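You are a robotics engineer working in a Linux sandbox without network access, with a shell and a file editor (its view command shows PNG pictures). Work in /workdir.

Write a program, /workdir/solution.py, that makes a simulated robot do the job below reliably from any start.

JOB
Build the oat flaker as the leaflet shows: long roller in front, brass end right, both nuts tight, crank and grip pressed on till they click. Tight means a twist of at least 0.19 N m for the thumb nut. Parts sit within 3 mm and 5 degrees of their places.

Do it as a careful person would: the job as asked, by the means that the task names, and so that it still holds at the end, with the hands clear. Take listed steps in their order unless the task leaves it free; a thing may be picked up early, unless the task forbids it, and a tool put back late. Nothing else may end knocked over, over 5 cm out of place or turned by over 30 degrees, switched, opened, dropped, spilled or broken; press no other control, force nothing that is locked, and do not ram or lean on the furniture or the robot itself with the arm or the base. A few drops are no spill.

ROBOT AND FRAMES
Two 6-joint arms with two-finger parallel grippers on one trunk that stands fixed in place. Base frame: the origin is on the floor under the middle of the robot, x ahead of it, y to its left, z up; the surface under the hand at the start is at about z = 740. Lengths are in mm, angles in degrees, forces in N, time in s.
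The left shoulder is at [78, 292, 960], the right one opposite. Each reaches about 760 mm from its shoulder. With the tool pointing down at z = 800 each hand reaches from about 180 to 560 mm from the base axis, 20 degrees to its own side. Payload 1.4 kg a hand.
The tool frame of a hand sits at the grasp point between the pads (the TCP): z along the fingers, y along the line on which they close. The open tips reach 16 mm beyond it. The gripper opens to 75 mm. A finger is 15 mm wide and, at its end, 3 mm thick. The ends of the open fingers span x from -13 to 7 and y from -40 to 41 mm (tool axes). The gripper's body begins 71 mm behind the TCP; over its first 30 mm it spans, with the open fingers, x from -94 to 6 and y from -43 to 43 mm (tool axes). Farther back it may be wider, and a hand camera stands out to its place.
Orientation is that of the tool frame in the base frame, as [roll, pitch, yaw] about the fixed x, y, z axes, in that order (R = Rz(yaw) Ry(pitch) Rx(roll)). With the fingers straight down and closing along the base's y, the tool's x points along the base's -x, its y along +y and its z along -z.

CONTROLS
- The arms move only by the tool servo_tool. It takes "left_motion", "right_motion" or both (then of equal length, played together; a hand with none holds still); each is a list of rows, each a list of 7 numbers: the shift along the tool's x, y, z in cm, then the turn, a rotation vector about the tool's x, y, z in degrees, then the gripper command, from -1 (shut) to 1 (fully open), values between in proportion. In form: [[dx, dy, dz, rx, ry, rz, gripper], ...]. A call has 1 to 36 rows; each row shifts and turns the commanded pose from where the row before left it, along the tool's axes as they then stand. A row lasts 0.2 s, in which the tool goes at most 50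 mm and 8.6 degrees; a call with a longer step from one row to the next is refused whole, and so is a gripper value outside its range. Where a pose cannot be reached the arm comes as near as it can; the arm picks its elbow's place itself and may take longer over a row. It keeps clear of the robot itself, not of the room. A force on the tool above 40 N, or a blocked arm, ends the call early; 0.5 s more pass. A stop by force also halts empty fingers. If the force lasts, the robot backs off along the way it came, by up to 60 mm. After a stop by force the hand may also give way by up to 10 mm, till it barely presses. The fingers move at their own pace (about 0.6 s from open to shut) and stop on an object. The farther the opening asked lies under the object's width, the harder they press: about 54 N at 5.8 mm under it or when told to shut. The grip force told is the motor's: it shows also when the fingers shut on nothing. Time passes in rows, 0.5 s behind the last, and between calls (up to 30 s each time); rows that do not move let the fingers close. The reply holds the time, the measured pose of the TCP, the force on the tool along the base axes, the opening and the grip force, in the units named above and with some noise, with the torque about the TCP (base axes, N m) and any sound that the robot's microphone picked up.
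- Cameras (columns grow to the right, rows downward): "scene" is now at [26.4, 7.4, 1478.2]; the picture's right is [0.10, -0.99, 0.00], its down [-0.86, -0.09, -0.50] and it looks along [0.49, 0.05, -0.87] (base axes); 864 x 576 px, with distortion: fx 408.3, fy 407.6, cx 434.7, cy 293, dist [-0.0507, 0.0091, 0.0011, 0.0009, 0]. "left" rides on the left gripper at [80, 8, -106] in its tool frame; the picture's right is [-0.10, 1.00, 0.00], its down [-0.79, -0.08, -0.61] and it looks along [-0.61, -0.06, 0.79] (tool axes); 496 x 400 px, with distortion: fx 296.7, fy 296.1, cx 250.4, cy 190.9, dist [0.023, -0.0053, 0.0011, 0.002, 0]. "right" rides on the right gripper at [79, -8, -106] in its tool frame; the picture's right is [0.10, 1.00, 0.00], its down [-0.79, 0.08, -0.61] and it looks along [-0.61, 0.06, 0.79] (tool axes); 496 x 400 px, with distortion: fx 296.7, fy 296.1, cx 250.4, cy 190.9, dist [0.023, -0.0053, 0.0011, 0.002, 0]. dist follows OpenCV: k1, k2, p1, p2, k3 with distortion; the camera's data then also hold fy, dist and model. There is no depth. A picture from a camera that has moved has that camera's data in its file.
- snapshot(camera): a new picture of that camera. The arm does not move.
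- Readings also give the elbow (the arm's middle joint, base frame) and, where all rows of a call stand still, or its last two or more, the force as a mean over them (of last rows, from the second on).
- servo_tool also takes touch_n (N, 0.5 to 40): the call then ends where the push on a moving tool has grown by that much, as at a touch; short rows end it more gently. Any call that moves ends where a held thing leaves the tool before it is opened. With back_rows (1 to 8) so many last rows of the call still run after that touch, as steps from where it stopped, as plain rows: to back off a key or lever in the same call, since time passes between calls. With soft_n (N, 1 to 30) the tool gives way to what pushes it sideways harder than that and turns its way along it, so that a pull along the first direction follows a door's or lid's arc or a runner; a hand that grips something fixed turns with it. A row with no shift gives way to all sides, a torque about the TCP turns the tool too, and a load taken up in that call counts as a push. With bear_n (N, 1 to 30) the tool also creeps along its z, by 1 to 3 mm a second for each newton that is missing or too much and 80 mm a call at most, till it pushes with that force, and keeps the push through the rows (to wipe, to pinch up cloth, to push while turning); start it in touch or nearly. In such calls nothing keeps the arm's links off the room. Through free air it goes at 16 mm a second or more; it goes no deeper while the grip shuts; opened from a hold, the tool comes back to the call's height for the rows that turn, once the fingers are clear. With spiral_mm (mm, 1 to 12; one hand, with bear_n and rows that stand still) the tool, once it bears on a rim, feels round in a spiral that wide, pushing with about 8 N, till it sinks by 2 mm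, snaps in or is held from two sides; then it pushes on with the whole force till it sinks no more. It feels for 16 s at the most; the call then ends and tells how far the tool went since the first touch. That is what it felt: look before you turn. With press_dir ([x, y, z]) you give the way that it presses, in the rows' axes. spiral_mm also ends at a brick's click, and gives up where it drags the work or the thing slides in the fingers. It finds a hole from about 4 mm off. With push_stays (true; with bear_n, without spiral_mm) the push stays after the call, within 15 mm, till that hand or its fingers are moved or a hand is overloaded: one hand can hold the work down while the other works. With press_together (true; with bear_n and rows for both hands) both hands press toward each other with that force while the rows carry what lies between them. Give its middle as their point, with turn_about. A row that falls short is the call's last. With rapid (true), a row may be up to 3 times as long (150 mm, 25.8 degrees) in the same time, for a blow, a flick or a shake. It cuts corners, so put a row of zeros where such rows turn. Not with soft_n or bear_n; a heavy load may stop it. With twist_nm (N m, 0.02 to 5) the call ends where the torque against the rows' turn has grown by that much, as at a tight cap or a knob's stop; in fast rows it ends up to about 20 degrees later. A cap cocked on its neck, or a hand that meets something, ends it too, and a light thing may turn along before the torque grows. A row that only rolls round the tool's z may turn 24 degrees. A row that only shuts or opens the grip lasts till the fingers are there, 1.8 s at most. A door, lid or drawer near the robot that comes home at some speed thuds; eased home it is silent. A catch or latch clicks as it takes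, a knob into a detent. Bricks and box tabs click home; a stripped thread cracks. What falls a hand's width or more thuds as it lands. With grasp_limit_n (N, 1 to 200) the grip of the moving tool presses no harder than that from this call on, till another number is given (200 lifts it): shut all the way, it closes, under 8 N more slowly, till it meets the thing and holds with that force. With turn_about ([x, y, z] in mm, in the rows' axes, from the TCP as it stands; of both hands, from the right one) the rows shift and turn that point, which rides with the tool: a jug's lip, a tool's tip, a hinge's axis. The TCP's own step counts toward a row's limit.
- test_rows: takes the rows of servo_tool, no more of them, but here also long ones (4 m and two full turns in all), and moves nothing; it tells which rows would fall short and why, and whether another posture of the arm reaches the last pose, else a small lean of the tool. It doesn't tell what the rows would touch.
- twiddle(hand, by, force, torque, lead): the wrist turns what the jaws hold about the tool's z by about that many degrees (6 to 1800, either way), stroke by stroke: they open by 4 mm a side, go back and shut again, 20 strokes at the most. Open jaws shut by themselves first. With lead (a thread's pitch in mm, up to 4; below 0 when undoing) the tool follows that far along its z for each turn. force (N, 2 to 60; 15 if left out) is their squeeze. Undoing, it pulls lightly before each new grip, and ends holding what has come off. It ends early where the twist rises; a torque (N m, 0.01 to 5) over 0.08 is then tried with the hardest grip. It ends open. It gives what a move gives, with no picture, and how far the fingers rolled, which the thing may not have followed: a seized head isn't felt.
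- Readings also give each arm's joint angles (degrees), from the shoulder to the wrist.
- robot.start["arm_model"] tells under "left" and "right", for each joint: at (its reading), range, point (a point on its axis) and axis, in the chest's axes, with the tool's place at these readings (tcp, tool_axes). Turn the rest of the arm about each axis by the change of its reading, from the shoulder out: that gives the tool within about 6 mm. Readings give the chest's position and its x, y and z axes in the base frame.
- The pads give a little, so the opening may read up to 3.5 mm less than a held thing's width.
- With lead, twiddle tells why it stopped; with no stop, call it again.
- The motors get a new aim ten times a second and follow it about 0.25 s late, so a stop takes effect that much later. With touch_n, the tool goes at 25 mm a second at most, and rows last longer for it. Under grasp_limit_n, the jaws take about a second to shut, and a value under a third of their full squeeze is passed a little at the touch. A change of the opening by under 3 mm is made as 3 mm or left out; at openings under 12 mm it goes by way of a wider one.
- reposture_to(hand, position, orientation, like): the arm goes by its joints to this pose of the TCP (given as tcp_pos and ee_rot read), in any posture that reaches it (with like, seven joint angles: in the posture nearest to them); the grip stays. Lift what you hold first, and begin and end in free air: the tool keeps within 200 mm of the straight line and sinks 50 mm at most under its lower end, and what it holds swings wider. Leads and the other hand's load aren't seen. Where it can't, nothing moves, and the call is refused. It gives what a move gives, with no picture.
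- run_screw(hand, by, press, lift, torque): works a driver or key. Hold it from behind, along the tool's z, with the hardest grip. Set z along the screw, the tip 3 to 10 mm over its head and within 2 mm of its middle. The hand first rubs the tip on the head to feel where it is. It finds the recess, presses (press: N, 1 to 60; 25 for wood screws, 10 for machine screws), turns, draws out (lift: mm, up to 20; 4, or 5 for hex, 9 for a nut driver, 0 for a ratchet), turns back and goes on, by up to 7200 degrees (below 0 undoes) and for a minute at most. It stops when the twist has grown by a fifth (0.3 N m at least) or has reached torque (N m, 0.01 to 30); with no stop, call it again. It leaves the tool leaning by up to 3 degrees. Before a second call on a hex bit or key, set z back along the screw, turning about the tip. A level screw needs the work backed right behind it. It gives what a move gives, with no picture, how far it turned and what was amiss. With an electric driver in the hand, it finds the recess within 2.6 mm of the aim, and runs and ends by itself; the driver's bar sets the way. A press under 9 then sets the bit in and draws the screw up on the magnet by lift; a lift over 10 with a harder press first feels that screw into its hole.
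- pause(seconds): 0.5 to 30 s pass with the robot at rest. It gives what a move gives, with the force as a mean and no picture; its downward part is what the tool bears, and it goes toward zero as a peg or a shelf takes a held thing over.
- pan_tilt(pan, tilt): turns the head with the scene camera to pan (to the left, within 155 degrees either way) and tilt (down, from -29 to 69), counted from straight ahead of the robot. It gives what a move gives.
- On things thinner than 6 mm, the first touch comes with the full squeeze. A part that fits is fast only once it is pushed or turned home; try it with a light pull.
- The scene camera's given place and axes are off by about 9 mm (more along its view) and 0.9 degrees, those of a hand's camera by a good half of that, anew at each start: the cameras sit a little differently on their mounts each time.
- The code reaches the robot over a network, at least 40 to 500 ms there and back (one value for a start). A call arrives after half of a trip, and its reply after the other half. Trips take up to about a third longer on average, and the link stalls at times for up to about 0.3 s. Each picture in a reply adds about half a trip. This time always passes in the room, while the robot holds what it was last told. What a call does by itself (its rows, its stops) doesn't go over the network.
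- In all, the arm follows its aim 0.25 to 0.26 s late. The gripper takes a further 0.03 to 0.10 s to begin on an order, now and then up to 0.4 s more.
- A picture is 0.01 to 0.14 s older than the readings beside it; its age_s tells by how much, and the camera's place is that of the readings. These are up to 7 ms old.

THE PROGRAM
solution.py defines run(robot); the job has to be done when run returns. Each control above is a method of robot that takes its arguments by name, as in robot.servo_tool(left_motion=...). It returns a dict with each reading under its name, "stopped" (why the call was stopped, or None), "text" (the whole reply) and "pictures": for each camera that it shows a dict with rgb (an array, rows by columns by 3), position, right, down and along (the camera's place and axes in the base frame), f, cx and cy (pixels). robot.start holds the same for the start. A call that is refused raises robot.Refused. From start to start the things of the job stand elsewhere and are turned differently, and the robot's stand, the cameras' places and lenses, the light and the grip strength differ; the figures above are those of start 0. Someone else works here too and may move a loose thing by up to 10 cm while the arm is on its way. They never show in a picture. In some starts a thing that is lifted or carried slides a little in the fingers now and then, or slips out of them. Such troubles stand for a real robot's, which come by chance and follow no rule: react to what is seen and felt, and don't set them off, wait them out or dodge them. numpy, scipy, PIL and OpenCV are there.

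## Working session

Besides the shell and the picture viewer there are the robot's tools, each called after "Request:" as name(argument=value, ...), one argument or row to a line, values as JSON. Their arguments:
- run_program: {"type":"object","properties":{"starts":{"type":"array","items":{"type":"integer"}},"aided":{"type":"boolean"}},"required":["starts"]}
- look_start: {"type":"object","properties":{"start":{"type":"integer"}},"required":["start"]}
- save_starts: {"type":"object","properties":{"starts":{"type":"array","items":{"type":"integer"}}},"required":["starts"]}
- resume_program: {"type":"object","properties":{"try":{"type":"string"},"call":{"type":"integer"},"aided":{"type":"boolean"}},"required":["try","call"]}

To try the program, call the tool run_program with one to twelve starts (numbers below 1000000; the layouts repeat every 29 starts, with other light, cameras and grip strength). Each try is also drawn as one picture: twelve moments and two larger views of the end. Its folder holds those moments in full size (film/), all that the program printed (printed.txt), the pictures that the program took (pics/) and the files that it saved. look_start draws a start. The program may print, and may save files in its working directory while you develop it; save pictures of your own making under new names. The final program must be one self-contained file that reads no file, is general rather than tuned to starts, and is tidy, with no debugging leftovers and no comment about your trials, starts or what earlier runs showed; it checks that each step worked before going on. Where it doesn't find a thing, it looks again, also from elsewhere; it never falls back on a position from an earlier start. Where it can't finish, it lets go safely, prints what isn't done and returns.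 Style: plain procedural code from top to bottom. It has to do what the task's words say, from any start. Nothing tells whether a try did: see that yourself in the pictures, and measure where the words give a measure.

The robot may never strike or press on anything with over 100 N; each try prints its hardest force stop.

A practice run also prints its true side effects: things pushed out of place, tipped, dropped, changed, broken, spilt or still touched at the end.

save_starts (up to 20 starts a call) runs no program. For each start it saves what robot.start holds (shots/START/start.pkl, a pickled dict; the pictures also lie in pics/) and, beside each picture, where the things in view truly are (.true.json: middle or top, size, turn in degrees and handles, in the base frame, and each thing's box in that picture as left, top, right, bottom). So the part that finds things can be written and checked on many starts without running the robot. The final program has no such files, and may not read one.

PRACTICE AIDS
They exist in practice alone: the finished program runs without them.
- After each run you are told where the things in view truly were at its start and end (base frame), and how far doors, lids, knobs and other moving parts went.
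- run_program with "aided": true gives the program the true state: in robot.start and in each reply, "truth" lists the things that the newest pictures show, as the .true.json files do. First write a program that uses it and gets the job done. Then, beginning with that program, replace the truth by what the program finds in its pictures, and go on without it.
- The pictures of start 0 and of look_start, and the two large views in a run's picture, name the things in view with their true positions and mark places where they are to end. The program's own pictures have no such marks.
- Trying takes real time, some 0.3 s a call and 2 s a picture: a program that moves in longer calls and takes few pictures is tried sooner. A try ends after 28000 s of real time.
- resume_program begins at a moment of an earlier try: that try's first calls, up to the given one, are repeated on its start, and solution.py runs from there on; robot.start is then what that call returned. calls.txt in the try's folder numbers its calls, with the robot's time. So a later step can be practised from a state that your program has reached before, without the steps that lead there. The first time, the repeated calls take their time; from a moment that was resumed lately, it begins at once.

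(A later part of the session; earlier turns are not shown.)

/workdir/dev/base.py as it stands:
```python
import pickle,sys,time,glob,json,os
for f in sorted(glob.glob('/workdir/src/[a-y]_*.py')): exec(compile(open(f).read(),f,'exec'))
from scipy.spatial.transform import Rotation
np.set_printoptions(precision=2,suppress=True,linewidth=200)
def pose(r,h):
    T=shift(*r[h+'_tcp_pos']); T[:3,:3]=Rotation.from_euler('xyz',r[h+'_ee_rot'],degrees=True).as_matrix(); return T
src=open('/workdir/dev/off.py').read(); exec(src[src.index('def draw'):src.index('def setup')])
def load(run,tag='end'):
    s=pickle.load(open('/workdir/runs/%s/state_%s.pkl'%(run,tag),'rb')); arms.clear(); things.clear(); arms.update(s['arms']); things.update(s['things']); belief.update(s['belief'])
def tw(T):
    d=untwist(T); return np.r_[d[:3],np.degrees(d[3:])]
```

```bash
cd /workdir && cat src/e_vision.py src/f_find.py
```

```text
# ------------------------------------------------------------------ matching shapes to pictures

def camera_place(picture):
    u, _, v = np.linalg.svd(np.array([picture["right"], picture["down"], picture["along"]]).T)
    T = shift(*picture["position"])
    T[:3, :3] = u @ v
    return T


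def pixels(view, Q):
    z = np.maximum(Q[..., 2], 1.0)
    x, y = Q[..., 0] / z, Q[..., 1] / z
    k1, k2, p1, p2 = view["dist"][:4]
    r = np.minimum(x * x + y * y, 2.5)
    gain = 1 + k1 * r + k2 * r * r
    return np.stack([view["f"] * (x * gain + 2 * p1 * x * y + p2 * (r + 2 * x * x)) + view["cx"],
                     view["fy"] * (y * gain + p1 * (r + 2 * y * y) + 2 * p2 * x * y) + view["cy"]], -1)


def hidden(shape, T, Q):
    """Which points Q, in the camera's frame, lie behind the shape at pose T."""
    out = np.zeros(len(Q), bool)
    middle = apply(T, shape["mid"])
    share = np.clip(Q @ middle / (Q * Q).sum(1), 0, 1)
    near = np.linalg.norm(Q * share[:, None] - middle, axis=1) < shape["radius"]
    if near.any():
        planes = shape["planes"]
        ahead = planes[:, :, :3] @ (T[:3, :3].T @ T[:3, 3]) - planes[:, :, 3] - 0.2
        pace = planes[:, :, :3] @ (Q[near] @ T[:3, :3]).T
        share = ahead[:, :, None] / np.where(np.abs(pace) < 1e-9, 1e-9, pace)
        enters = np.where(pace <= -1e-9, share, 0).max(1)
        leaves = np.where(pace > -1e-9, share, 1).min(1)
        out[near] = (np.maximum(enters, 0) < np.minimum(leaves, 1)).any(0)
    return out


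def in_sight(view, Q, chosen, covers):
    """Of the chosen points, those that are in the picture and not covered."""
    uv = pixels(view, Q)
    height, width = view["rgb"].shape[:2]
    chosen = np.flatnonzero(chosen & (Q[:, 2] > 20) & (uv > 2).all(1) & (uv < (width - 3, height - 3)).all(1))
    for shape, T in covers:
        if len(chosen):
            chosen = chosen[~hidden(shape, T, Q[chosen])]
    return chosen, uv[chosen]


def seen_edges(view, shape, T, covers):
    """The edge points of a shape that show: index, pixel, normal in the picture and length in pixels."""
    edge, R = shape["edge"], T[:3, :3]
    Q = apply(T, edge[:, :3])
    outline = (edge[:, 6:9] @ R.T * Q).sum(1) * (edge[:, 9:12] @ R.T * Q).sum(1) < 0
    index, uv = in_sight(view, Q, outline | (edge[:, 12] == 0), [(shape, T), *covers])
    along = (pixels(view, Q[index] + 0.1 * edge[index, 3:6] @ R.T) - uv) * 10
    scale = np.linalg.norm(along, axis=1) + 1e-9
    return index, uv, along[:, ::-1] * (-1, 1) / scale[:, None], scale * edge[index, 13]


def seen_skin(view, shape, T, covers):
    """The face points of a shape that show: index, pixel and area in pixels."""
    Q = apply(T, shape["skin"])
    facing = -(shape["normals"] @ T[:3, :3].T * Q).sum(1)
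    index, uv = in_sight(view, Q, facing > 0, [(shape, T), *covers])
    return index, uv, shape["patch"] * view["f"] ** 2 * facing[index] / Q[index, 2] ** 3


def edge_slope(view, T, P, normal):
    """How far edge points move along their normals in the picture when the shape is twisted."""
    Q = apply(T, P)
    pull = normal * (view["f"], view["fy"]) / Q[:, 2:]
    pull = np.c_[pull, -(pull * Q[:, :2]).sum(1) / Q[:, 2]] @ T[:3, :3]
    return np.c_[pull, np.cross(P, pull)]


def edge_peaks(view, uv, normal, reach):
    """Places and strengths of the steps in brightness or colour along each normal."""
    s = np.arange(-reach - 1, reach + 1.01, 0.5)
    line = 0
    for aside in (-1.2, 0, 1.2):
        at = (uv[:, None] + s[:, None] * normal[:, None] + aside * (normal[:, ::-1] * (1, -1))[:, None]).astype(np.float32)
        line = line + cv2.remap(view["tone"], at[..., 0], at[..., 1], cv2.INTER_LINEAR, borderMode=cv2.BORDER_REPLICATE) / 3
    line = np.exp(line)
    step = np.linalg.norm(line[:, 2:] - line[:, :-2], axis=2)
    before, here, after = step[:, :-2], step[:, 1:-1], step[:, 2:]
    peak = (here > before) & (here >= after)
    contrast = (here / line[:, 2:-2].mean(2)) ** 2
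    return (s[2:-2] + 0.25 * peak * (before - after) / np.minimum(before - 2 * here + after, -1e-6),
            peak * contrast / (contrast + 0.06 ** 2))


def fit_edges(view, shape, T, expected, doubt, covers, widths=(3, 2, 1)):
    """Draws a shape onto the edges of the picture, held near its expected pose by the covariance `doubt`."""
    hold = np.linalg.inv(doubt + np.diag(spread(0.1, 0.05) ** 2))
    for width in widths:
        index, uv, normal, length = seen_edges(view, shape, T, covers)
        if length.sum() < 25:
            return dict(pose=T, quality=0.0, length=0.0)
        place, strength = edge_peaks(view, uv, normal, int(2.5 * width + 1))
        P, share, rows = shape["edge"][index, :3], np.minimum(length / 6, 1), np.arange(len(index))
        for narrow in (width, 0.8 * width, 0.65 * width):
            miss = place - ((pixels(view, apply(T, P)) - uv) * normal).sum(1)[:, None]
            match = strength * np.exp(-0.5 * (miss / narrow) ** 2)
            miss, match = miss[rows, match.argmax(1)], match.max(1)
            slope = edge_slope(view, T, P, normal)
            weight = match * share / max(narrow, 0.7) ** 2
            info, pull = slope.T @ (slope * weight[:, None]), slope.T @ (weight * miss)
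            step = np.linalg.solve(info + hold, pull - hold @ untwist(inv(expected) @ T))
            T = T @ twist(step)
    off = untwist(inv(expected) @ T)
    return dict(pose=T, quality=match @ share / share.sum(), length=length.sum(), info=info,
                pull=pull - info @ step + info @ off, strain=off @ hold @ off)


def edge_map(view, blur):
    """Edge strength for each of 12 directions of the normal, flattened."""
    if ("edges", blur) not in view:
        gx, gy = (cv2.Sobel(view["tone"], cv2.CV_32F, k, 1 - k, scale=1 / 8) for k in (1, 0))
        xx, yy, xy = (gx * gx).sum(2), (gy * gy).sum(2), (gx * gy).sum(2)
        layers = []
        for a in np.arange(12) * np.pi / 12:
            power = np.maximum(np.cos(a) ** 2 * xx + np.sin(a) ** 2 * yy + np.sin(2 * a) * xy, 0)
            layer = np.sqrt(power) / (np.sqrt(power) + 0.08) * (power / (xx + yy + 1e-9)) ** 4
            layer = cv2.dilate(layer.astype(np.float32), np.ones((2 * int(blur) - 1,) * 2, np.uint8))
            layers.append(cv2.GaussianBlur(layer, (0, 0), 0.8 * blur))
        view["edges", blur] = np.array(layers)
    return view["edges", blur]


def thinned(weights, most):
    return np.searchsorted(np.cumsum(weights), (np.arange(most) + 0.5) / most * weights.sum())


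def direction(normal):
    return np.round(np.arctan2(normal[:, 1], normal[:, 0]) * 12 / np.pi).astype(int) % 12


def look_up(maps, layer, uv):
    at = np.round(uv).astype(int)
    return maps[layer, np.clip(at[..., 1], 0, maps.shape[1] - 1), np.clip(at[..., 0], 0, maps.shape[2] - 1)]


def guesses(view, shape, T, doubt, covers, count=4):
    """The poses within the doubt about T whose edges match the picture best."""
    index, uv, normal, length = seen_edges(view, shape, T, covers)
    if length.sum() < 25:
        return []
    few = thinned(length, 120)
    P, normal = shape["edge"][index[few], :3], normal[few]
    root = np.linalg.cholesky(doubt + np.diag(spread(0.01, 0.01) ** 2))
    _, sizes, ways = np.linalg.svd(edge_slope(view, T, P, normal) @ root / np.sqrt(len(P)), full_matrices=False)
    if sizes[0] < 0.8:
        return [T]
    pitch = 1.5
    while np.prod(2 * np.floor(3.2 * sizes / pitch) + 1) > 30000:
        pitch *= 1.15
    grid = np.array(list(itertools.product(*[np.arange(-int(3.2 * s / pitch), int(3.2 * s / pitch) + 1) * pitch / s for s in sizes])))
    grid = grid[(grid ** 2).sum(1) < 14]
    steps = grid @ ways @ root.T
    turned = np.cross(steps[:, None, 3:], P)
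    Q = apply(T, P + steps[:, None, :3] + turned + np.cross(steps[:, None, 3:], turned) / 2)
    score = look_up(edge_map(view, 1 if pitch < 2.5 else 2 if pitch < 5 else 3), direction(normal), pixels(view, Q)).mean(1)
    score -= 0.002 * (grid ** 2).sum(1)
    found = []
    while len(found) < count and score.max() > 0:
        best = score.argmax()
        found.append(T @ twist(steps[best]))
        score[np.linalg.norm((grid - grid[best]) * sizes, axis=1) < 2 * pitch] = 0
    return found


def match_shape(view, shape, T, doubt, covers):
    fits = [fit_edges(view, shape, start, T, doubt, covers) for start in guesses(view, shape, T, doubt, covers)]
    return max(fits, key=lambda fit: fit["quality"] - 0.003 * fit.get("strain", 0), default=dict(quality=0.0, length=0.0))


def take_fit(fit, slope):
    """Feeds a fit into the filter; `slope` belongs to the pose that the fit was held to."""
    sizes, ways = np.linalg.eigh(fit["info"])
    root = (ways * np.sqrt(np.maximum(sizes, 1e-9))).T
    noise = 2 * np.eye(6) + root @ np.diag(spread(0.15, 0.1) ** 2) @ root.T
    learn(root @ slope, np.linalg.solve(root.T, fit["pull"]), noise)


FINGER_OUTLINE = np.array([[4.43, 24.97, -60.0], [8.61, 23.29, -55.11], [7.74, 6.65, -12.86], [6.55, 2.5, 15.94],
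                           [5.79, -0.03, 15.97], [-4.84, -0.03, 15.98], [-18.23, -0.11, 0.09],
                           [-36.24, 1.11, -19.99], [-54.53, 2.05, -41.99]])


def finger_edges(width):
    rows = []
    for side in (-1, 1):
        line = FINGER_OUTLINE * (1, side, 1) + (0, side * width / 2, 0)
        for a, b, n in zip(line, line[1:], (3, 14, 10, 2, 4, 5, 6, 6)):
            rows += [[*(a + (b - a) * (k + 0.5) / n), *(b - a) / np.linalg.norm(b - a), *[0] * 7, 3] for k in range(n)]
    return dict(edge=np.array(rows), mid=np.zeros(3), radius=0)


def find_mount(view, hand, width):
    """The place of a hand's camera, from the outline of the fingers in its picture."""
    fit = match_shape(view, finger_edges(width), inv(MOUNT[hand]), np.diag(spread((4, 4, 6), 0.3) ** 2), [])
    return inv(fit["pose"]) if fit["quality"] > 0.45 else None


FINGER_SHADES = {side: hull_of([solid([(x, side * y, z) for z, back, front, thick in cut for x in (back, front) for y in (-0.6, thick)])
                                for cut in (((17, -5.5, 7.3, 3.5), (-13, -31, 8.7, 7.7)),
                                            ((-13, -31, 8.7, 7.7), (-55, -68, 9.5, 24.5), (-66, -94, 9.5, 26)))]) for side in (1, -1)}
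RAIL_SHADE = hull_of([box((-20, 9.5), (-38, 27), (-80, -62))])
PALM_SHADE = hull_of([box((-94, -2), 48, (-110, -70))])


def own_shades(hand, width):
    """What a hand hides from its own camera, in the tool's frame."""
    rail = shift(y=width / 2) if hand == "left" else shift(y=11 - width / 2)
    return [(FINGER_SHADES[1], shift(y=width / 2)), (FINGER_SHADES[-1], shift(y=-width / 2)), (RAIL_SHADE, rail), (PALM_SHADE, EYE)]


def new_view(picture):
    return dict(picture, tone=cv2.GaussianBlur(np.log(picture["rgb"].astype(np.float32) + 30), (0, 0), 0.6))


# ------------------------------------------------------------------ finding things

def colour_table():
    """How well each quantised colour suits each material."""
    grid = np.stack(np.meshgrid(*[np.arange(64)] * 3, indexing="ij"), -1).reshape(-1, 3) * TONE_STEP + TONE_LOW
    grid, table = (grid * (1, 1, 0.25)).astype(np.float32), []
    for tolerance, *line in PALETTE.values():
        line, away = np.array(line, np.float32) * (1, 1, 0.25), np.inf
        for a, b in zip(line, line[1:]):
            share = np.clip((grid - a) @ (b - a) / ((b - a) @ (b - a)), 0, 1)
            away = np.minimum(away, np.linalg.norm(grid - a - share[:, None] * (b - a), axis=1))
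        table.append(1 / (1 + (away / tolerance / 1.3) ** 6))
    return np.array(table, np.float32).reshape(-1, 64, 64, 64)


TONE_LOW, TONE_STEP = np.array([-0.6, -1.3, -3.0]), np.array([0.028, 0.027, 0.056])
SUITS = colour_table()
ON_TABLE = spread((0.5, 0.5, 0.05), (0.03, 0.03, 0.3))
TABLE_CELLS = np.array([(x, y, TABLE) for x in range(270, 680, 12) for y in range(-480, 600, 12)], float)


def camera_of(view):
    return where(view["rides"]) @ view["mount"]


def known_shapes(skip):
    return [(PARTS[thing["kind"]], where(name)) for name, thing in things.items() if name != skip and thing["found"]]


def covers_for(view, skip=None):
    """All that may hide a thing in a picture, in the camera's frame."""
    back = inv(camera_of(view))
    known = [(shape, back @ T) for shape, T in known_shapes(skip)]
    return [(shape, T) for shape, T in view["shades"] + known if apply(T, shape["mid"])[2] > -shape["radius"]]


def covered(view, covers):
    """The mask of the pixels that show one of the covers, with the picture's border."""
    mask = np.ones(view["rgb"].shape[:2], np.uint8)
    mask[1:-1, 1:-1] = 0
    for shape, T in covers:
        for s in shape["solids"]:
            Q = apply(T, s["points"])
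            if Q[:, 2].min() > 5:
                cv2.fillConvexPoly(mask, cv2.convexHull(np.round(pixels(view, Q)).astype(np.int32)), 1)
    return mask[None] > 0


def colour_maps(view):
    """How well each pixel suits each material, judged against the bare table."""
    if "colours" not in view:
        tone = np.log(cv2.GaussianBlur(view["rgb"].astype(np.float32), (0, 0), 0.6) + 10)
        Q = apply(inv(camera_of(view)), TABLE_CELLS)
        uv = in_sight(view, Q, True, [])[1]
        uv = np.round(uv[~look_up(covered(view, covers_for(view)), 0, uv)]).astype(int)
        if len(uv) > 25 or view["rides"] not in belief["white"]:
            bare = tone[uv[:, 1], uv[:, 0]] if len(uv) else tone.reshape(-1, 3)
            belief["white"][view["rides"]] = np.median(bare[bare[:, 2] >= np.percentile(bare[:, 2], 30)], axis=0)
        tone -= belief["white"][view["rides"]]
        tone = np.stack([tone[..., 0] - tone[..., 1], tone[..., 2] - tone[..., 1], tone[..., 1]], -1)
        a, b, c = np.moveaxis(np.clip((tone - TONE_LOW) / TONE_STEP + 0.5, 0, 63).astype(int), -1, 0)
        view["colours"] = SUITS[:, a, b, c]
    return view["colours"]


def sight(shape, eye):
    """A few edge and face points of a shape that show from about this place."""
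    eye = eye - shape["mid"]
    far = np.linalg.norm(eye)
    key = (*np.round(eye / far * 5), np.round(np.log2(far)))
    if key not in shape["sights"]:
        T, edge = shift(*-eye - shape["mid"]), shape["edge"]
        Q = apply(T, edge[:, :3])
        shows = ((edge[:, 6:9] * Q).sum(1) * (edge[:, 9:12] * Q).sum(1) < 0) | (edge[:, 12] == 0)
        shows[shows] = ~hidden(shape, T, Q[shows])
        edges = thinned(shows * edge[:, 13] * np.linalg.norm(np.cross(edge[:, 3:6], Q), axis=1), 60)
        Q = apply(T, shape["skin"][::3])
        faces = 3 * thinned(np.maximum(-(shape["normals"][::3] * Q).sum(1), 0) * ~hidden(shape, T, Q), 24)
        shape["sights"][key] = edge[edges, :3], edge[edges, 3:6], shape["skin"][faces], shape["paint"][faces]
    return shape["sights"][key]


def sweep(view, shape, rest, middle, reach, mask):
    """Scores a shape lying in this way all over a part of the table. Returns the best poses with their scores."""
    back, eye = inv(camera_of(view)), camera_of(view)[:3, 3]
    far = max(np.linalg.norm(eye - middle), 150)
    pitch = max(min(shape["radius"] / 14, 9.0), 1.5 * far / view["f"])
    edges, colours = edge_map(view, int(np.clip(round(pitch * view["f"] / far / 2.2), 1, 5))), colour_maps(view)
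    steps = np.arange(-reach, reach, pitch)
    cells = np.stack(np.meshgrid(steps + middle[0], steps + middle[1], [middle[2]]), -1).reshape(-1, 3)
    cells = cells[(cells[:, 0] > 200) & (cells[:, 0] < 860) & (np.linalg.norm(cells - middle, axis=1) < reach)]
    Q = apply(back, cells + apply(rest, shape["centre"]))
    index, uv = in_sight(view, Q, True, [])
    size = int(0.7 * shape["radius"] * view["f"] / far) + 1
    paints, counts = np.unique(shape["paint"], return_counts=True)
    likely = cv2.blur(np.tensordot(counts / counts.sum(), colours[paints], 1) * ~mask[0], (size, size))
    busy = cv2.blur((edge_map(view, 1).max(0) > 0.4) * ~mask[0] * 1.0, (2 * size, 2 * size))
    cells = cells[index[(look_up(likely[None], 0, uv) > 0.12) & (look_up(busy[None], 0, uv) > min(0.12, 2.0 / size))]]
    upright_axis = [k for k in range(3) if abs(rest[2, k]) > 0.99]
    full = 1 if shape["spin"] in upright_axis else 180 if len(shape["twins"]) > 1 and 2 in upright_axis else 360
    yaws = np.arange(*shape.get("yaws", (0, full)), np.clip(np.degrees(1.3 * pitch / shape["radius"]), 3, 15))
    tiles, member = np.unique(np.round(cells / (far / 4)), axis=0, return_inverse=True)
    rows = []
    for tile in range(len(tiles)):
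        spots = cells[member.ravel() == tile]
        centre, Q = spots.mean(0), apply(back, spots).astype(np.float32)[:, None]
        for yaw in yaws:
            T = turn(2, yaw) @ rest
            P, along, skin, paint = sight(shape, apply(inv(T), eye - centre))
            uv = pixels(view, Q + (apply(T, skin) @ back[:3, :3].T).astype(np.float32))
            blind = look_up(mask, 0, uv)
            colour = np.where(blind, 0.4, look_up(colours, paint, uv)).mean(1)
            good = np.flatnonzero((colour > 0.45) & (blind.mean(1) < 0.75))
            if len(good):
                ends = pixels(view, apply(back @ shift(*centre) @ T, np.stack([P, P + along])))
                uv = pixels(view, Q[good] + (apply(T, P) @ back[:3, :3].T).astype(np.float32))
                edge = look_up(edges, direction((ends[1] - ends[0])[:, ::-1] * (-1, 1)), uv)
                score = np.where(look_up(mask, 0, uv), 0.15, edge).mean(1) * colour[good]
                rows += [(score[k], *spots[good[k]], yaw) for k in np.argsort(-score)[:6]]
    rows, best = np.array(rows).reshape(-1, 5), []
    while len(rows) and len(best) < 6:
        top = rows[rows[:, 0].argmax()]
        best.append((top[0], shift(*top[1:4]) @ turn(2, top[4]) @ rest))
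        rows = rows[(np.linalg.norm(rows[:, 1:4] - top[1:4], axis=1) > 2.5 * pitch) | (np.abs(wrap(rows[:, 4] - top[4])) > 25)]
    return best


def judged(view, name, covers, start=None):
    """Fits a thing near where it is believed to be, and rates the fit by edges and colours."""
    shape = PARTS[things[name]["kind"]]
    T, slope = relative(name, view["rides"])
    T, doubt = inv(view["mount"]) @ T, slope @ belief["cov"] @ slope.T
    if start is None:
        fit = match_shape(view, shape, T, doubt, covers)
    else:
        fit = fit_edges(view, shape, inv(camera_of(view)) @ start, T, doubt, covers, (4, 2.5, 1.5, 1))
    fit.update(slope=slope, merit=0.0, trust=0.0)
    if fit["quality"] > 0:
        index, uv, area = seen_skin(view, shape, fit["pose"], covers)
        suits = look_up(colour_maps(view), shape["paint"][index], uv)
        fit["colour"] = (suits @ area + 8) / (area.sum() + 10)
        fit["merit"] = fit["quality"] * min(1.0, 0.15 + fit["colour"] / 0.8) - 0.003 * fit["strain"]
        fit["trust"] = fit["quality"] * min(1.0, 0.6 + 0.6 * fit["colour"]) - 0.003 * fit["strain"]
    return fit


def nearest_alike(shape, T, to):
    """Of the poses in which a shape looks as at T, the nearest to another."""
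    poses = T @ shape["alike"]
    T = poses[np.einsum("nij,ij->n", poses[:, :3, :3], to[:3, :3]).argmax()]
    if shape["spin"] is None:
        return T
    return T @ turn(shape["spin"], np.degrees(untwist(inv(T) @ to)[3 + shape["spin"]]))


def lay(name, T, mm=4.0, degrees=6.0):
    """Believes a thing to lie on the table at about this pose."""
    put(name, None, T, spread((mm, mm, 0.3), (0.4, 0.4, degrees)), upright(T, PARTS[things[name]["kind"]]["centre"]))


def whole_length(view, shape, T):
    """How many pixels of edge a shape would show in a picture without bounds or covers."""
    boundless = dict(view, rgb=np.empty((3000, 3000, 0)), cx=1500, cy=1500)
    return seen_edges(boundless, shape, T, [])[3].sum() + 1e-9


def search(view, name, middle=(450, 50), reach=620, least=0.47, level=0.0):
    """Looks for a thing round a place, on the table or on a level of the work. Where it is not seen, the belief stays as it was."""
    thing, shape = things[name], PARTS[things[name]["kind"]]
    before, cov = dict(thing), belief["cov"].copy()
    covers = covers_for(view, name)
    mask = covered(view, view["shades"] if level else covers)
    rests = shape["rests"][:None if thing["fell"] else shape["usual"]]
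    poses = [found for rest in rests for found in sweep(view, shape, rest, np.array([*middle[:2], TABLE + level]), reach, mask)]
    fits = []
    for _, T in sorted(poses, key=lambda found: -found[0])[:10]:
        lay(name, T)
        fit = judged(view, name, covers, T)
        if fit["merit"] > 0:
            pose = camera_of(view) @ fit["pose"]
            clash = (any(clearance(shape, pose, other, U, 0) < -5 for other, U in known_shapes(name))
                     or any(gap(pose, U)[0] < 12 for kind, U in belief["phantoms"] if kind == thing["kind"]))
            fit["rank"] = -1 if clash else fit["merit"] - 0.25 * max(0.9 - fit["length"] / whole_length(view, shape, fit["pose"]), 0)
            fits.append((fit, T))
    fit, T = max(fits, key=lambda pair: pair[0]["rank"], default=(dict(rank=-1), None))
    thing.update(before)
    belief["cov"] = cov
    if fit["rank"] < least:
        return None
    if thing["found"] and thing["parent"] is None:
        same = judged(view, name, covers, nearest_alike(shape, camera_of(view) @ fit["pose"], where(name)))
        if same["quality"] > fit["quality"] - 0.04 and same["strain"] < 22:
            take_fit(same, same["slope"])
            return fit
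    lay(name, T)
    take_fit(fit, fit["slope"])
    thing["found"] = True
    return fit


def shown(view, name):
    """How many pixels of a thing's edges ought to show in a picture."""
    return seen_edges(view, PARTS[things[name]["kind"]], inv(camera_of(view)) @ where(name), covers_for(view, name))[3].sum()


def track(view, name, mover, sd, axes, least=0.42):
    """Fits a thing after `mover`, which it is or rides on, may have shifted by about `sd` or, rarely, much more."""
    cov, covers, fits = belief["cov"], covers_for(view, name), []
    for scale in (1, 6):
        belief["cov"] = cov.copy()
        loosen(mover, sd * scale, axes)
        fits.append((judged(view, name, covers), belief["cov"]))
    near, far = fits[0][0], fits[1][0]
    fit, belief["cov"] = fits[int(far["trust"] > max(near["trust"] + 0.04 + 20 / (far["length"] + 1), least + 0.05))]
    if fit["trust"] > least:
        take_fit(fit, fit["slope"])
    return fit["trust"] > least


def members_of(root):
    return [name for name, thing in things.items() if thing["found"] and root_of(name) == root]


def track_loose(view, root, scale=1):
    """Fits a thing that stands on the table and may have been nudged, with all that is built on it."""
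    members = members_of(root)
    plainest = max(members, key=lambda name: shown(view, name))
    seen = track(view, plainest, root, scale * ON_TABLE, upright(where(root), PARTS[things[root]["kind"]]["centre"]))
    merits = confirm(view, set(members) - {plainest})
    return seen or max(merits.values(), default=0) > 0.5


def confirm(view, names, least=0.45):
    """Fits the named things that show well enough, the plainest first. Returns the merit of each."""
    sizes = {name: shown(view, name) for name in names if things[name]["found"]}
    merits = {}
    for name in sorted(sizes, key=sizes.get, reverse=True):
        if sizes[name] > 70:
            fit = judged(view, name, covers_for(view, name))
            merits[name] = fit["merit"]
            if fit["merit"] > least:
                take_fit(fit, fit["slope"])
    return merits


def tie_in(view):
    """Finds a camera's pose from all things in its picture at once, while that pose is still in much doubt."""
    back = inv(camera_of(view))
    sizes = {name: shown(view, name) for name, thing in things.items() if thing["found"] and name != "leaflet"}
    plainest = max(sizes, key=sizes.get)
    shape, rows = PARTS[things[plainest]["kind"]], []
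    for name in sizes:
        own, T = PARTS[things[name]["kind"]], inv(where(plainest)) @ where(name)
        edge = own["edge"][seen_edges(view, own, back @ where(name), covers_for(view, name))[0]]
        rows.append(np.c_[apply(T, edge[:, :3]), edge[:, 3:6] @ T[:3, :3].T, np.zeros((len(edge), 7)), edge[:, 13]])
    whole, T = dict(edge=np.vstack(rows), mid=np.zeros(3), radius=0), back @ where(plainest)
    slope = relative(plainest, view["rides"])[1]
    doubt = slope @ belief["cov"] @ slope.T
    starts = [T] + guesses(view, whole, T, doubt, view["shades"], 8) + guesses(view, shape, T, doubt, view["shades"], 8)
    fits = [fit_edges(view, whole, start, T, doubt, view["shades"], (8, 5, 3, 2)) for start in starts]
    best = max(fits, key=lambda fit: fit["quality"] - 0.002 * fit.get("strain", 0))
    if best["quality"] > 0.6:
        learn(slope, untwist(inv(T) @ best["pose"]), np.diag(spread(1.5, 0.5) ** 2))
        confirm(view, sizes, 0.52)
    return best["quality"] > 0.6
```

```bash
cd /workdir && cat dev/wrap.py dev/build.py dev/lg.sh dev/trace.txt; cat dev/ov.py | head -60; ls runs/021_start16 runs/021_start16/* | head -50
```

```text
# ================= dev wrapper (not part of the final program)
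import pickle, time, traceback, base64, zlib, os
np.set_printoptions(precision=1, suppress=True, linewidth=250)
DEV = dict(depth=0, calls=0, view=None, t=0.0, f=None, truth=None)
def log(*a):
    if DEV["f"] is None: DEV["f"] = open("log.txt", "w")
    print("%4d %5.0f %s%s" % (DEV["calls"], DEV["t"], " " * DEV["depth"], " ".join(map(str, a))), file=DEV["f"], flush=True)
def tw(T):
    d = untwist(T); return np.r_[d[:3], np.degrees(d[3:])]
def flush_view():
    v = DEV["view"]
    if v is None: return
    DEV["view"] = None
    try:
        back = inv(camera_of(v))
        rec = dict(call=v["call"], snap=DEV["snaps"], rides=v["rides"], mount=v["mount"], cam=camera_of(v), truth=v["truth"], lens={k: v[k] for k in ("f", "fy", "cx", "cy", "dist")},
                   things={n: (t["kind"], back @ where(n), t["parent"]) for n, t in things.items() if t["found"]},
                   width={h: arms[h]["width"] for h in HANDS}, tool={h: where(h) for h in HANDS}, reading={h: arms[h]["reading"] for h in HANDS})
        with open("looks.pkl", "ab") as f: pickle.dump(rec, f)
    except Exception: traceback.print_exc()
class Spy:
    def __init__(s, r): s.r = r; s.start = r.start; s.Refused = r.Refused
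    def __getattr__(s, k):
        f = getattr(s.r, k)
        def g(**kw):
            flush_view()
            out = f(**kw); DEV["calls"] += 1; DEV["snaps"] = DEV.get("snaps", 0) + (k == "snapshot"); DEV["t"] = out.get("time_s", DEV["t"]); DEV["truth"] = out.get("truth")
            if k not in ("snapshot", "servo_tool") or out.get("stopped") or "out of reach" in out["text"] or any(w in out["text"] for w in ("click", "thud", "crack", "sound")):
                log("CALL", k, {a: b for a, b in kw.items() if "motion" not in a}, "|", " ".join(l for l in out["text"].split("\n") if not l.startswith(("left_", "right_", "chest", "head", "time_s")))[:700])
            if k != "snapshot":
                with open("calls.pkl", "ab") as f2: pickle.dump((DEV["calls"], k, kw, {a: b for a, b in out.items() if a not in ("pictures", "truth")}, {h: arms[h]["aim"] for h in arms}), f2)
            return out
        return g
def short(a):
    if isinstance(a, Spy): return ""
    if isinstance(a, dict) and "rgb" in a: return ""
    if isinstance(a, dict) and "side" in a: return "[%s side%d h%d]" % (a["hand"], a["side"], a["height"])
    if isinstance(a, dict) and "opening" in a: return "[%s g%d open%.0f cost%.1f way%s]" % (a["hand"], a.get("g", -1), a["opening"], a.get("cost", 0), np.round(a["way"]))
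    if isinstance(a, dict) and "host" in a: return "<%s>" % a["name"]
    if isinstance(a, dict) and "merit" in a: return "q%.2f c%.2f m%.2f" % (a["quality"], a.get("colour", 0), a["merit"])
    if isinstance(a, dict): return str({k: round(float(v), 2) for k, v in a.items()}) if all(np.isscalar(v) and not isinstance(v, str) for v in a.values()) else "{..}"
    if isinstance(a, np.ndarray) and a.ndim == 1 and a.size > 3: return "%.0f..%.0f" % (a[0], a[-1])
    if isinstance(a, list) and len(a) > 6 and np.isscalar(a[0]): return "%.0f*%d" % (a[0], len(a))
    if isinstance(a, np.ndarray): return str(np.round(a[:3, 3])) if a.shape == (4, 4) else str(np.round(a)) if a.size < 4 else ""
    if isinstance(a, (list, tuple, set)): return "(" + ",".join(short(x) for x in list(a)[:4]) + ")"
    return "%.1f" % a if isinstance(a, float) else str(a)
def fit_state(fit):
    T = inv(where(fit["host"]) @ fit["local"]) @ where(fit["name"]); R = fit["local"][:3, :3]; d = tw(T); a = arms[fit["hand"]]
    return "off %s rot %s F %s" % (R @ d[:3], R @ d[3:], np.round(a["force"]))
def trace(name, enter=True):
    f = globals().get(name)
    if f is None: return
    def g(*a, **kw):
        t0 = time.process_time(); args = " ".join(filter(None, map(short, a)))
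        if enter: log(name, args); DEV["depth"] += 1
        try: out = f(*a, **kw)
        finally: DEV["depth"] -= enter
        dt = time.process_time() - t0
        fit = [x for x in a if isinstance(x, dict) and "host" in x and things[x["name"]]["parent"] in HANDS]
        if not enter or out is not None or fit: log(name, args if not enter else "", "->", short(out) if out is not None else "", fit_state(fit[0]) if fit else "", "(%.0fs)" % dt if dt > 2 else "")
        return out
    globals()[name] = g
for _n in "survey refresh hunt take set_down move_aside fetch insert let_go check_seated".split() + EXTRA_TRACE: trace(_n)
for _n in "search travel push inspect common_grasp stopover set_opening".split() + EXTRA_LEAF: trace(_n, False)
_look, _track, _confirm = look, track, confirm
def look(robot, camera):
    v = _look(robot, camera); v["call"] = DEV["calls"]; v["truth"] = DEV["truth"]; DEV["view"] = v; return v
def track(view, name, mover, *a, **kw):
    b = inv(camera_of(view)) @ where(name); out = _track(view, name, mover, *a, **kw)
    log("track", name, out, " ".join(DEV.get("j", [])[-2:]), "moved", tw(inv(b) @ inv(camera_of(view)) @ where(name))); return out
_judged = judged
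def judged(*a, **kw):
    f = _judged(*a, **kw); DEV["j"] = DEV.get("j", [])[-1:] + ["m%.2f/q%.2f/L%d/s%.0f" % (f["merit"], f["quality"], f["length"], f.get("strain", 0))]; return f
def confirm(view, names, *a, **kw):
    out = _confirm(view, names, *a, **kw)
    if out: log("confirm", " ".join("%s:%.2f" % (n.replace(" ", ""), m) for n, m in out.items()))
    return out
def after_tight(robot, hand): pass
def save_state(tag):
    pickle.dump(dict(arms=arms, things=things, belief=belief, calls=DEV["calls"]), open("state_%s.pkl" % tag, "wb"))
def load_state(robot):
    s = pickle.loads(zlib.decompress(base64.b85decode(STATE)))
    arms.update(s["arms"]); things.update(s["things"]); belief.update(s["belief"]); DEV["calls"] = s["calls"]; belief.setdefault("clicked", False)
    for a in arms.values(): a.setdefault("exit", None); a.setdefault("trail", np.zeros(6))
    for t in things.values(): t.setdefault("vouched", False)
_run, _begin, _survey = run, begin, survey
def _marked(k, step):
    def g(robot, *a):
        if not FIRST <= k <= LAST: return
        log("==== STEP", k, STEPS[k][0]); t0 = time.time()
        try: step(robot, *a)
        except Exception as e:
            if not isinstance(e, (Mishap, robot.Refused)): log(traceback.format_exc()); print(traceback.format_exc()[-300:])
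            log("MISHAP", e); DEV["mis", k] = DEV.get(("mis", k), 0) + 1
            if DEV["mis", k] > (int(MOST) if "did not click" not in str(e) else 0):
                if k < 9: raise RuntimeError("too many mishaps: %s" % e)
                log("==== SKIPPED", k); print("skipped", k)
                if k == 14 and things["crank"]["parent"]: things["crank"]["placed"] = True
                return
            raise Mishap(str(e))
        log("==== DONE", k, "%.0fs" % (time.time() - t0)); save_state("%02d" % (k + 1)); DEV["done"] = k
    return g
def run(robot):
    global begin, survey, STEPS
    robot = Spy(robot); t0 = time.time()
    if STATE: begin, survey = load_state, lambda robot: None
    else:
        def survey(robot): _survey(robot); save_state("00")
    ALL = [(s[0], _marked(k, s[1]), *s[2:]) for k, s in enumerate(STEPS)]
    names = STEPS
    class Part(list):
        def __iter__(s): return iter(ALL[FIRST:LAST + 1])
    STEPS = Part(names)
    try: (AFTER or _run)(robot)
    except Exception:
        log(traceback.format_exc()); print(traceback.format_exc()[-500:])
    flush_view(); save_state("end")
    print("last step done", DEV.get("done"), "calls", DEV["calls"], "real %.0f cpu %.0f sim %.0f" % (time.time() - t0, time.process_time(), DEV["t"]))
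# build.py final | build.py dev [last] | build.py resume RUN FIRST [last] ; env AFTER=file defines AFTER(robot)
import sys,glob,os,pickle,zlib,base64
code=''.join(open(f).read() for f in sorted(glob.glob('/workdir/src/[a-y]_*.py')))
if sys.argv[1]!='final':
    state,first,last=None,0,99
    if sys.argv[1]=='resume':
        tag=sys.argv[3]; raw=open('/workdir/runs/%s/state_%s.pkl'%(sys.argv[2],tag if not tag.isdigit() else '%02d'%int(tag)),'rb').read(); state=base64.b85encode(zlib.compress(raw)); first=int(tag) if tag.isdigit() else 0
        print('resume at call',pickle.loads(raw)['calls']); last=int(sys.argv[4]) if len(sys.argv)>4 else 99
    elif len(sys.argv)>2: last=int(sys.argv[2])
    code+=('\nSTATE=%r\nFIRST,LAST=%d,%d\nAFTER=None\nMOST='+os.environ.get('MOST','6')+'\nEXTRA_TRACE=%r\nEXTRA_LEAF=%r\n')%(state,first,last,open('/workdir/dev/trace.txt').readline().split(),open('/workdir/dev/trace.txt').readlines()[1].split())+open('/workdir/dev/wrap.py').read()
    if os.environ.get('AFTER'): code+=open(os.environ['AFTER']).read()
compile(code,'solution.py','exec'); open('/workdir/solution.py','w').write(code)
# lg.sh RUN FROM TO [extra filter] : compact log between calls
awk -v a=$2 -v b=$3 '$1+0>=a && $1+0<=b' /workdir/runs/$1/log.txt | grep -v "confirm\|common_grasp\|stopover\|track .*True\|check_place\|hunt\|refresh\|recover\|set_opening\|travel\|enter  ->\|slide_home\|insert\|fetch\|let_go\|check_seated\|  enter <${4:+\\|$4}" | sed 's/<[a-z]* *[0-9]*>//; s/  */ /g; s/\[ /[/g; s/ -> / /' | cut -c1-${W:-150}
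look_at slide_base recover put_away slide_in slide_on line_up slip_on find_swing start_box clear reach_for run_down press_home touch uncover is_in_place
tie_in plan_slide lead find_among
# ov.py RUN cols size call[:focus[:pad]] ... -> /tmp/m.png  (overlay of the belief after each look)
exec(open('/workdir/dev/base.py').read())
def records(f):
    out=[]
    with open(f,'rb') as h:
        while True:
            try: out.append(pickle.load(h))
            except Exception: return out
def picture_of(run,rec):
    fs=sorted((x for x in glob.glob('/workdir/runs/%s/pics/*.png'%run) if not os.path.basename(x).startswith('000')),key=lambda x:int(os.path.basename(x).split('_')[0]))
    calls=[int(l.split()[0]) for l in open('/workdir/runs/%s/calls.txt'%run) if 'snapshot' in l]
    f=fs[rec["snap"]-1]
    assert rec['rides'] in f,f
    return new_view(dict(rec['lens'],rgb=cv2.imread(f)[:,:,::-1].copy()))
if __name__=='__main__':
    run=sys.argv[1]; R={r['call']:r for r in records('/workdir/runs/%s/looks.pkl'%run)}; ims=[]
    for a in sys.argv[4:]:
        a=a.split(':'); r=R[min(R,key=lambda c:abs(c-int(a[0])))]; v=picture_of(run,r); h=r['rides']
        cov=[(s,inv(r['mount'])@U) for s,U in own_shades(h,r['width'][h])] if h!='scene' else []
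        items=[(PARTS[k],T) for n,(k,T,p) in r['things'].items()] if 'raw' not in a else []
        im=draw(v,items,3,cov,pad=None)
        if len(a)>1 and a[1] not in('','raw'):
            k,T,_=r['things'][a[1].replace('_',' ')]; c=pixels(v,apply(T,PARTS[k]['mid']))*3; half=int(a[2])*3 if len(a)>2 else 300
            if h!='scene': c=np.array(im.shape[1::-1])-c
            im=cv2.copyMakeBorder(im,1500,1500,1500,1500,cv2.BORDER_CONSTANT)[int(c[1])+1500-half:int(c[1])+1500+half,int(c[0])+1500-half:int(c[0])+1500+half].copy()
        cv2.putText(im,str(r['call']),(5,im.shape[0]//14),0,im.shape[0]/450,(255,0,255),2); ims.append(im)
    sheet(ims,int(sys.argv[2]),int(sys.argv[3]))
runs/021_start16/calls.pkl
runs/021_start16/calls.txt
runs/021_start16/film.png
runs/021_start16/log.txt
runs/021_start16/looks.pkl
runs/021_start16/printed.txt
runs/021_start16/solution.py
runs/021_start16/state_00.pkl
runs/021_start16/state_01.pkl
runs/021_start16/state_02.pkl
runs/021_start16/state_03.pkl
runs/021_start16/state_04.pkl
runs/021_start16/state_05.pkl
runs/021_start16/state_06.pkl
runs/021_start16/state_end.pkl

runs/021_start16:
calls.pkl
calls.txt
film
film.png
log.txt
looks.pkl
pics
printed.txt
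solution.py
state_00.pkl
state_01.pkl
state_02.pkl
state_03.pkl
state_04.pkl
state_05.pkl
state_06.pkl
state_end.pkl

runs/021_start16/film:
00_0s.png
01_64s.png
02_151s.png
03_241s.png
04_357s.png
05_684s.png
06_836s.png
07_1115s.png
08_1322s.png
09_1622s.png
10_2058s.png
11_2068s.png

runs/021_start16/pics:
```

```bash
cd /workdir && for s in 14 15 16 17 18 19 21 24 25 26 27 28; do echo "== $s"; grep -v "^\s*$" runs/021_start$s/printed.txt | cut -c1-200 | tail -32; done
```

```text
== 14
skipped 14
skipped 15
done
last step done 18 calls 1393 real 6997 cpu 201 sim 3556
== 15
bearing: the bearing 1 would not go in
keeper: the keeper 2 would not go in
skipped 14
skipped 15
done
last step done 18 calls 1811 real 8708 cpu 237 sim 4386
== 16
bearing: the bearing 3 would not go in
bearing: the bearing 3 is not to be seen in its place
bearing: no bearing can be held as needed
bearing: no bearing can be held as needed
left[0][1:]):
                   ~~~~~~~^^^^^^^^^^^^^^^^^^^^^^^^^^^^^^^^^^^^^^^^^^
  File "solution.py", line 2402, in attempt
    step(robot, *details)
    ~~~~^^^^^^^^^^^^^^^^^
  File "solution.py", line 2416, in do_step
    step(robot, *details)
    ~~~~^^^^^^^^^^^^^^^^^
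  File "solution.py", line 2531, in g
    if k < 9: raise RuntimeError("too many mishaps: %s" % e)
              ^^^^^^^^^^^^^^^^^^^^^^^^^^^^^^^^^^^^^^^^^^^^^^
RuntimeError: too many mishaps: no bearing can be held as needed
last step done 5 calls 740 real 3477 cpu 210 sim 2058
== 17
base: the right hand met something
base: stopped in row 36 (left hand): the force on the tool passed its limit at 40 N (the readings are from after the stop); the commanded pose is now the measured one
base: a pose was out of reach
base: a pose was out of reach
o_step, *left[0][1:]):
                   ~~~~~~~^^^^^^^^^^^^^^^^^^^^^^^^^^^^^^^^^^^^^^^^^^
  File "solution.py", line 2402, in attempt
    step(robot, *details)
    ~~~~^^^^^^^^^^^^^^^^^
  File "solution.py", line 2416, in do_step
    step(robot, *details)
    ~~~~^^^^^^^^^^^^^^^^^
  File "solution.py", line 2531, in g
    if k < 9: raise RuntimeError("too many mishaps: %s" % e)
              ^^^^^^^^^^^^^^^^^^^^^^^^^^^^^^^^^^^^^^^^^^^^^^
RuntimeError: too many mishaps: a pose was out of reach
last step done None calls 188 real 668 cpu 69 sim 499
== 18
keeper: no keeper can be held as needed
keeper: no keeper can be held as needed
keeper: no keeper can be held as needed
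keeper: no keeper can be held as needed
skipped 10
deck: the deck has to be taken another way
deck: the deck is not to be seen in its place
deck: the deck was not where it had been seen
deck: the deck was not where it had been seen
skipped 11
skipped 14
grip: the grip is not to be seen on its pin
grip: no place to look from
skipped 15
hopper: no free way for the right hand
hopper: the hopper was not where it had been seen
hopper: no free way for the right hand
hopper: the hopper was not where it had been seen
skipped 16
done
last step done 18 calls 2484 real 10024 cpu 320 sim 5239
== 19
cheek: the cheek 2 would not go in
bearing: the left hand met something
bearing: the left hand met something
bearing: the bearing 4 would not go in
keeper: the keeper 1 does not sit in its place
keeper: the keeper 2 would not go in
keeper: the keeper 2 would not go in
keeper: the keeper 2 does not sit in its place
crank: the crank is not to be seen on its shaft
skipped 14
skipped 15
done
last step done 18 calls 2169 real 11001 cpu 280 sim 5529
== 21
cheek: the cheek 2 would not go in
cheek: the cheek 2 would not go in
bearing: no bearing can be held as needed
bearing: no bearing can be held as needed
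bearing: no bearing can be held as needed
bearing: no bearing can be held as needed
left[0][1:]):
                   ~~~~~~~^^^^^^^^^^^^^^^^^^^^^^^^^^^^^^^^^^^^^^^^^^
  File "solution.py", line 2402, in attempt
    step(robot, *details)
    ~~~~^^^^^^^^^^^^^^^^^
  File "solution.py", line 2416, in do_step
    step(robot, *details)
    ~~~~^^^^^^^^^^^^^^^^^
  File "solution.py", line 2531, in g
    if k < 9: raise RuntimeError("too many mishaps: %s" % e)
              ^^^^^^^^^^^^^^^^^^^^^^^^^^^^^^^^^^^^^^^^^^^^^^
RuntimeError: too many mishaps: no bearing can be held as needed
last step done 5 calls 629 real 3064 cpu 239 sim 1656
== 24
cheek: the cheek 1 would not go in
keeper: the keeper 1 would not go in
keeper: the keeper 1 would not go in
keeper: the keeper 1 would not go in
keeper: the keeper 1 would not go in
skipped 10
nut: the nut 1 is not on its rod
nut: the nut 1 is not on its rod
nut: the nut 1 is not on its rod
nut: the nut 1 is not on its rod
skipped 14
skipped 15
done
last step done 18 calls 1992 real 9598 cpu 277 sim 4822
== 25
short roller: the short does not sit in its place
keeper: the keeper 1 does not sit in its place
keeper: the keeper 1 would not go in
keeper: the keeper 1 would not go in
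skipped 14
skipped 15
done
last step done 18 calls 1810 real 9094 cpu 250 sim 4172
== 26
base: stopped in row 4 (left hand): the held thing left the tool; the commanded pose is now the measured one
nut: the nut 1 would not go in
nut: the nut 1 is not on its rod
nut: the nut 1 is not on its rod
nut: the nut 1 is not on its rod
nut: the nut 1 is not on its rod
skipped 13
skipped 14
skipped 15
done
last step done 18 calls 1697 real 7751 cpu 275 sim 3965
== 27
keeper: the keeper 2 would not go in
crank: no crank can be held as needed
crank: no crank can be held as needed
crank: no crank can be held as needed
crank: no crank can be held as needed
skipped 14
grip: the crank is not to be seen on its shaft
grip: the crank is not to be seen on its shaft
grip: the crank is not to be seen on its shaft
grip: the crank is not to be seen on its shaft
skipped 15
done
last step done 18 calls 1527 real 7404 cpu 229 sim 3982
== 28
keeper: no keeper can be held as needed
keeper: no keeper can be held as needed
keeper: no keeper can be held as needed
keeper: no keeper can be held as needed
skipped 10
deck: the deck is not to be seen in its place
deck: the deck was not where it had been seen
deck: the deck was not where it had been seen
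deck: the deck was not where it had been seen
skipped 11
nut: the nut 2 was not where it had been seen
crank: the deck was not where it had been seen
crank: the deck was not where it had been seen
skipped 14
skipped 15
hopper: no place to look from
hopper: the hopper was not where it had been seen
hopper: the fingers missed the hopper
hopper: the hopper was not where it had been seen
skipped 16
lid: the lid is not to be seen in its place
lid: the lid was not where it had been seen
lid: the lid was not where it had been seen
lid: the lid was not where it had been seen
skipped 17
box: the box was not where it had been seen
box: the box does not sit in its place
box: the box does not sit in its place
box: the box does not sit in its place
skipped 18
done
last step done 13 calls 1859 real 7949 cpu 324 sim 4348
```

```bash
cd /workdir && for s in 14 15 16 17 18 19 21 24 25 26 27 28; do cp runs/021_start$s/state_00.pkl dev/states/$s.pkl; done; ls dev/states; cat dev/seq.py; python3 dev/seq.py '021*' keeper 40 | cut -c1-260 | head -120
```

```text
0.pkl
1.pkl
10.pkl
11.pkl
12.pkl
13.pkl
14.pkl
15.pkl
16.pkl
17.pkl
18.pkl
19.pkl
2.pkl
20.pkl
21.pkl
22.pkl
23.pkl
24.pkl
25.pkl
26.pkl
27.pkl
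28.pkl
3.pkl
4.pkl
5.pkl
6.pkl
7.pkl
8.pkl
9.pkl
# seq.py RUNGLOB kind maxheight : compact insertion histories
import sys,glob,re
for f in sorted(glob.glob('/workdir/runs/%s/log.txt'%sys.argv[1])):
    out=None
    for l in open(f):
        if 'STEP' in l:
            step=l.split('STEP')[1].split(); 
        m=re.search(r'(\d+) +\d+ +(lead|inspect) <%s.*?>(.*)->.*off \[(.*?)\] rot \[(.*?)\] F \[(.*?)\]'%sys.argv[2],l)
        if m:
            o=list(map(float,m[4].split())); r=list(map(float,m[5].split()))
            if max(map(abs,o))<float(sys.argv[3]):
                if out is None: out='%s s%s c%s:'%(f.split('/')[-2][9:],step[0],m[1])
                a=m[3].split()
                out+=' %s(%.1f %.1f %.1f|%.1f %.1f %.1f)'%('L'+a[1] if m[2]=='lead' else 'see',*o,*r)
        if ('MISHAP' in l or 'DONE' in l) and out: print(out,'OK' if 'DONE' in l else 'XX '+l.split('MISHAP')[1][-22:].strip()); out=NoneTraceback (most recent call last):
  File "/workdir/dev/seq.py", line 14, in <module>
    out+=' %s(%.1f %.1f %.1f|%.1f %.1f %.1f)'%('L'+a[1] if m[2]=='lead' else 'see',*o,*r)
                                                   ~^^^
IndexError: list index out of range
```

```bash
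cd /workdir && grep -n "STEP\|MISHAP\|DONE" runs/021_start24/log.txt | cut -c1-120 | sed -n 18,50p; grep "lead <keeper" runs/021_start24/log.txt | head -5
```

```text
746: 425  1083 ==== DONE 7 109s
751: 427  1090 ==== STEP 8 long roller
825: 466  1189 ==== DONE 8 160s
830: 469  1197 ==== STEP 9 keeper
880: 495  1255 ==== DONE 9 81s
885: 497  1260 ==== STEP 10 keeper
1019: 577  1475 MISHAP the keeper 1 would not go in
1032: 587  1497 ==== STEP 10 keeper
1162: 664  1706 MISHAP the keeper 1 would not go in
1175: 675  1731 ==== STEP 10 keeper
1314: 760  1969 MISHAP the keeper 1 would not go in
1327: 771  1994 ==== STEP 10 keeper
1464: 854  2224 MISHAP the keeper 1 would not go in
1477: 865  2249 ==== STEP 10 keeper
1556: 910  2367 MISHAP the keeper 1 does not sit in its place
1562: 912  2372 ==== STEP 11 deck
1607: 937  2428 ==== DONE 11 59s
1612: 940  2436 ==== STEP 12 nut
1898:1202  2984 ==== DONE 12 1392s
1903:1204  2989 ==== STEP 13 nut
1976:1240  3073 MISHAP the nut 1 is not on its rod
1995:1246  3087 ==== STEP 13 nut
2151:1321  3257 MISHAP the nut 1 is not on its rod
2170:1327  3270 ==== STEP 13 nut
2263:1371  3366 MISHAP the nut 1 is not on its rod
2282:1377  3380 ==== STEP 13 nut
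2348:1408  3449 MISHAP the nut 1 is not on its rod
2367:1414  3463 ==== STEP 13 nut
2571:1594  3906 ==== DONE 13 772s
2576:1596  3911 ==== STEP 14 crank
2793:1760  4293 MISHAP the crank did not click
2801:1764  4301 ==== STEP 15 grip
2973:1897  4599 MISHAP the grip did not click
 485  1237    lead <keeper 2> 35..28 ->  off [ 0.6 -0.5 29. ] rot [ 0.1 -0.2 -0.1] F [ 2. -3.  1.] 
 486  1239    lead <keeper 2> 27..9 ->  off [-0.4  0.4 10.8] rot [ 0.2 -0.1 -0.2] F [-1.  1.  0.] 
 487  1241    lead <keeper 2> 10..9 ->  off [ 0.3  0.4 10.2] rot [ 0.1 -0.1 -0.1] F [ 0.  0. -0.] 
 488  1246    lead <keeper 2> 9*20 3 3 ->  off [-1.3  0.2  3.2] rot [-0.4  0.   0.3] F [ 0. -0. -1.] 
 489  1248    lead <keeper 2> 2..0 ->  off [-1.1  0.4  1.2] rot [-0.2 -0.1  0.2] F [ 3. -2. -0.] 
```

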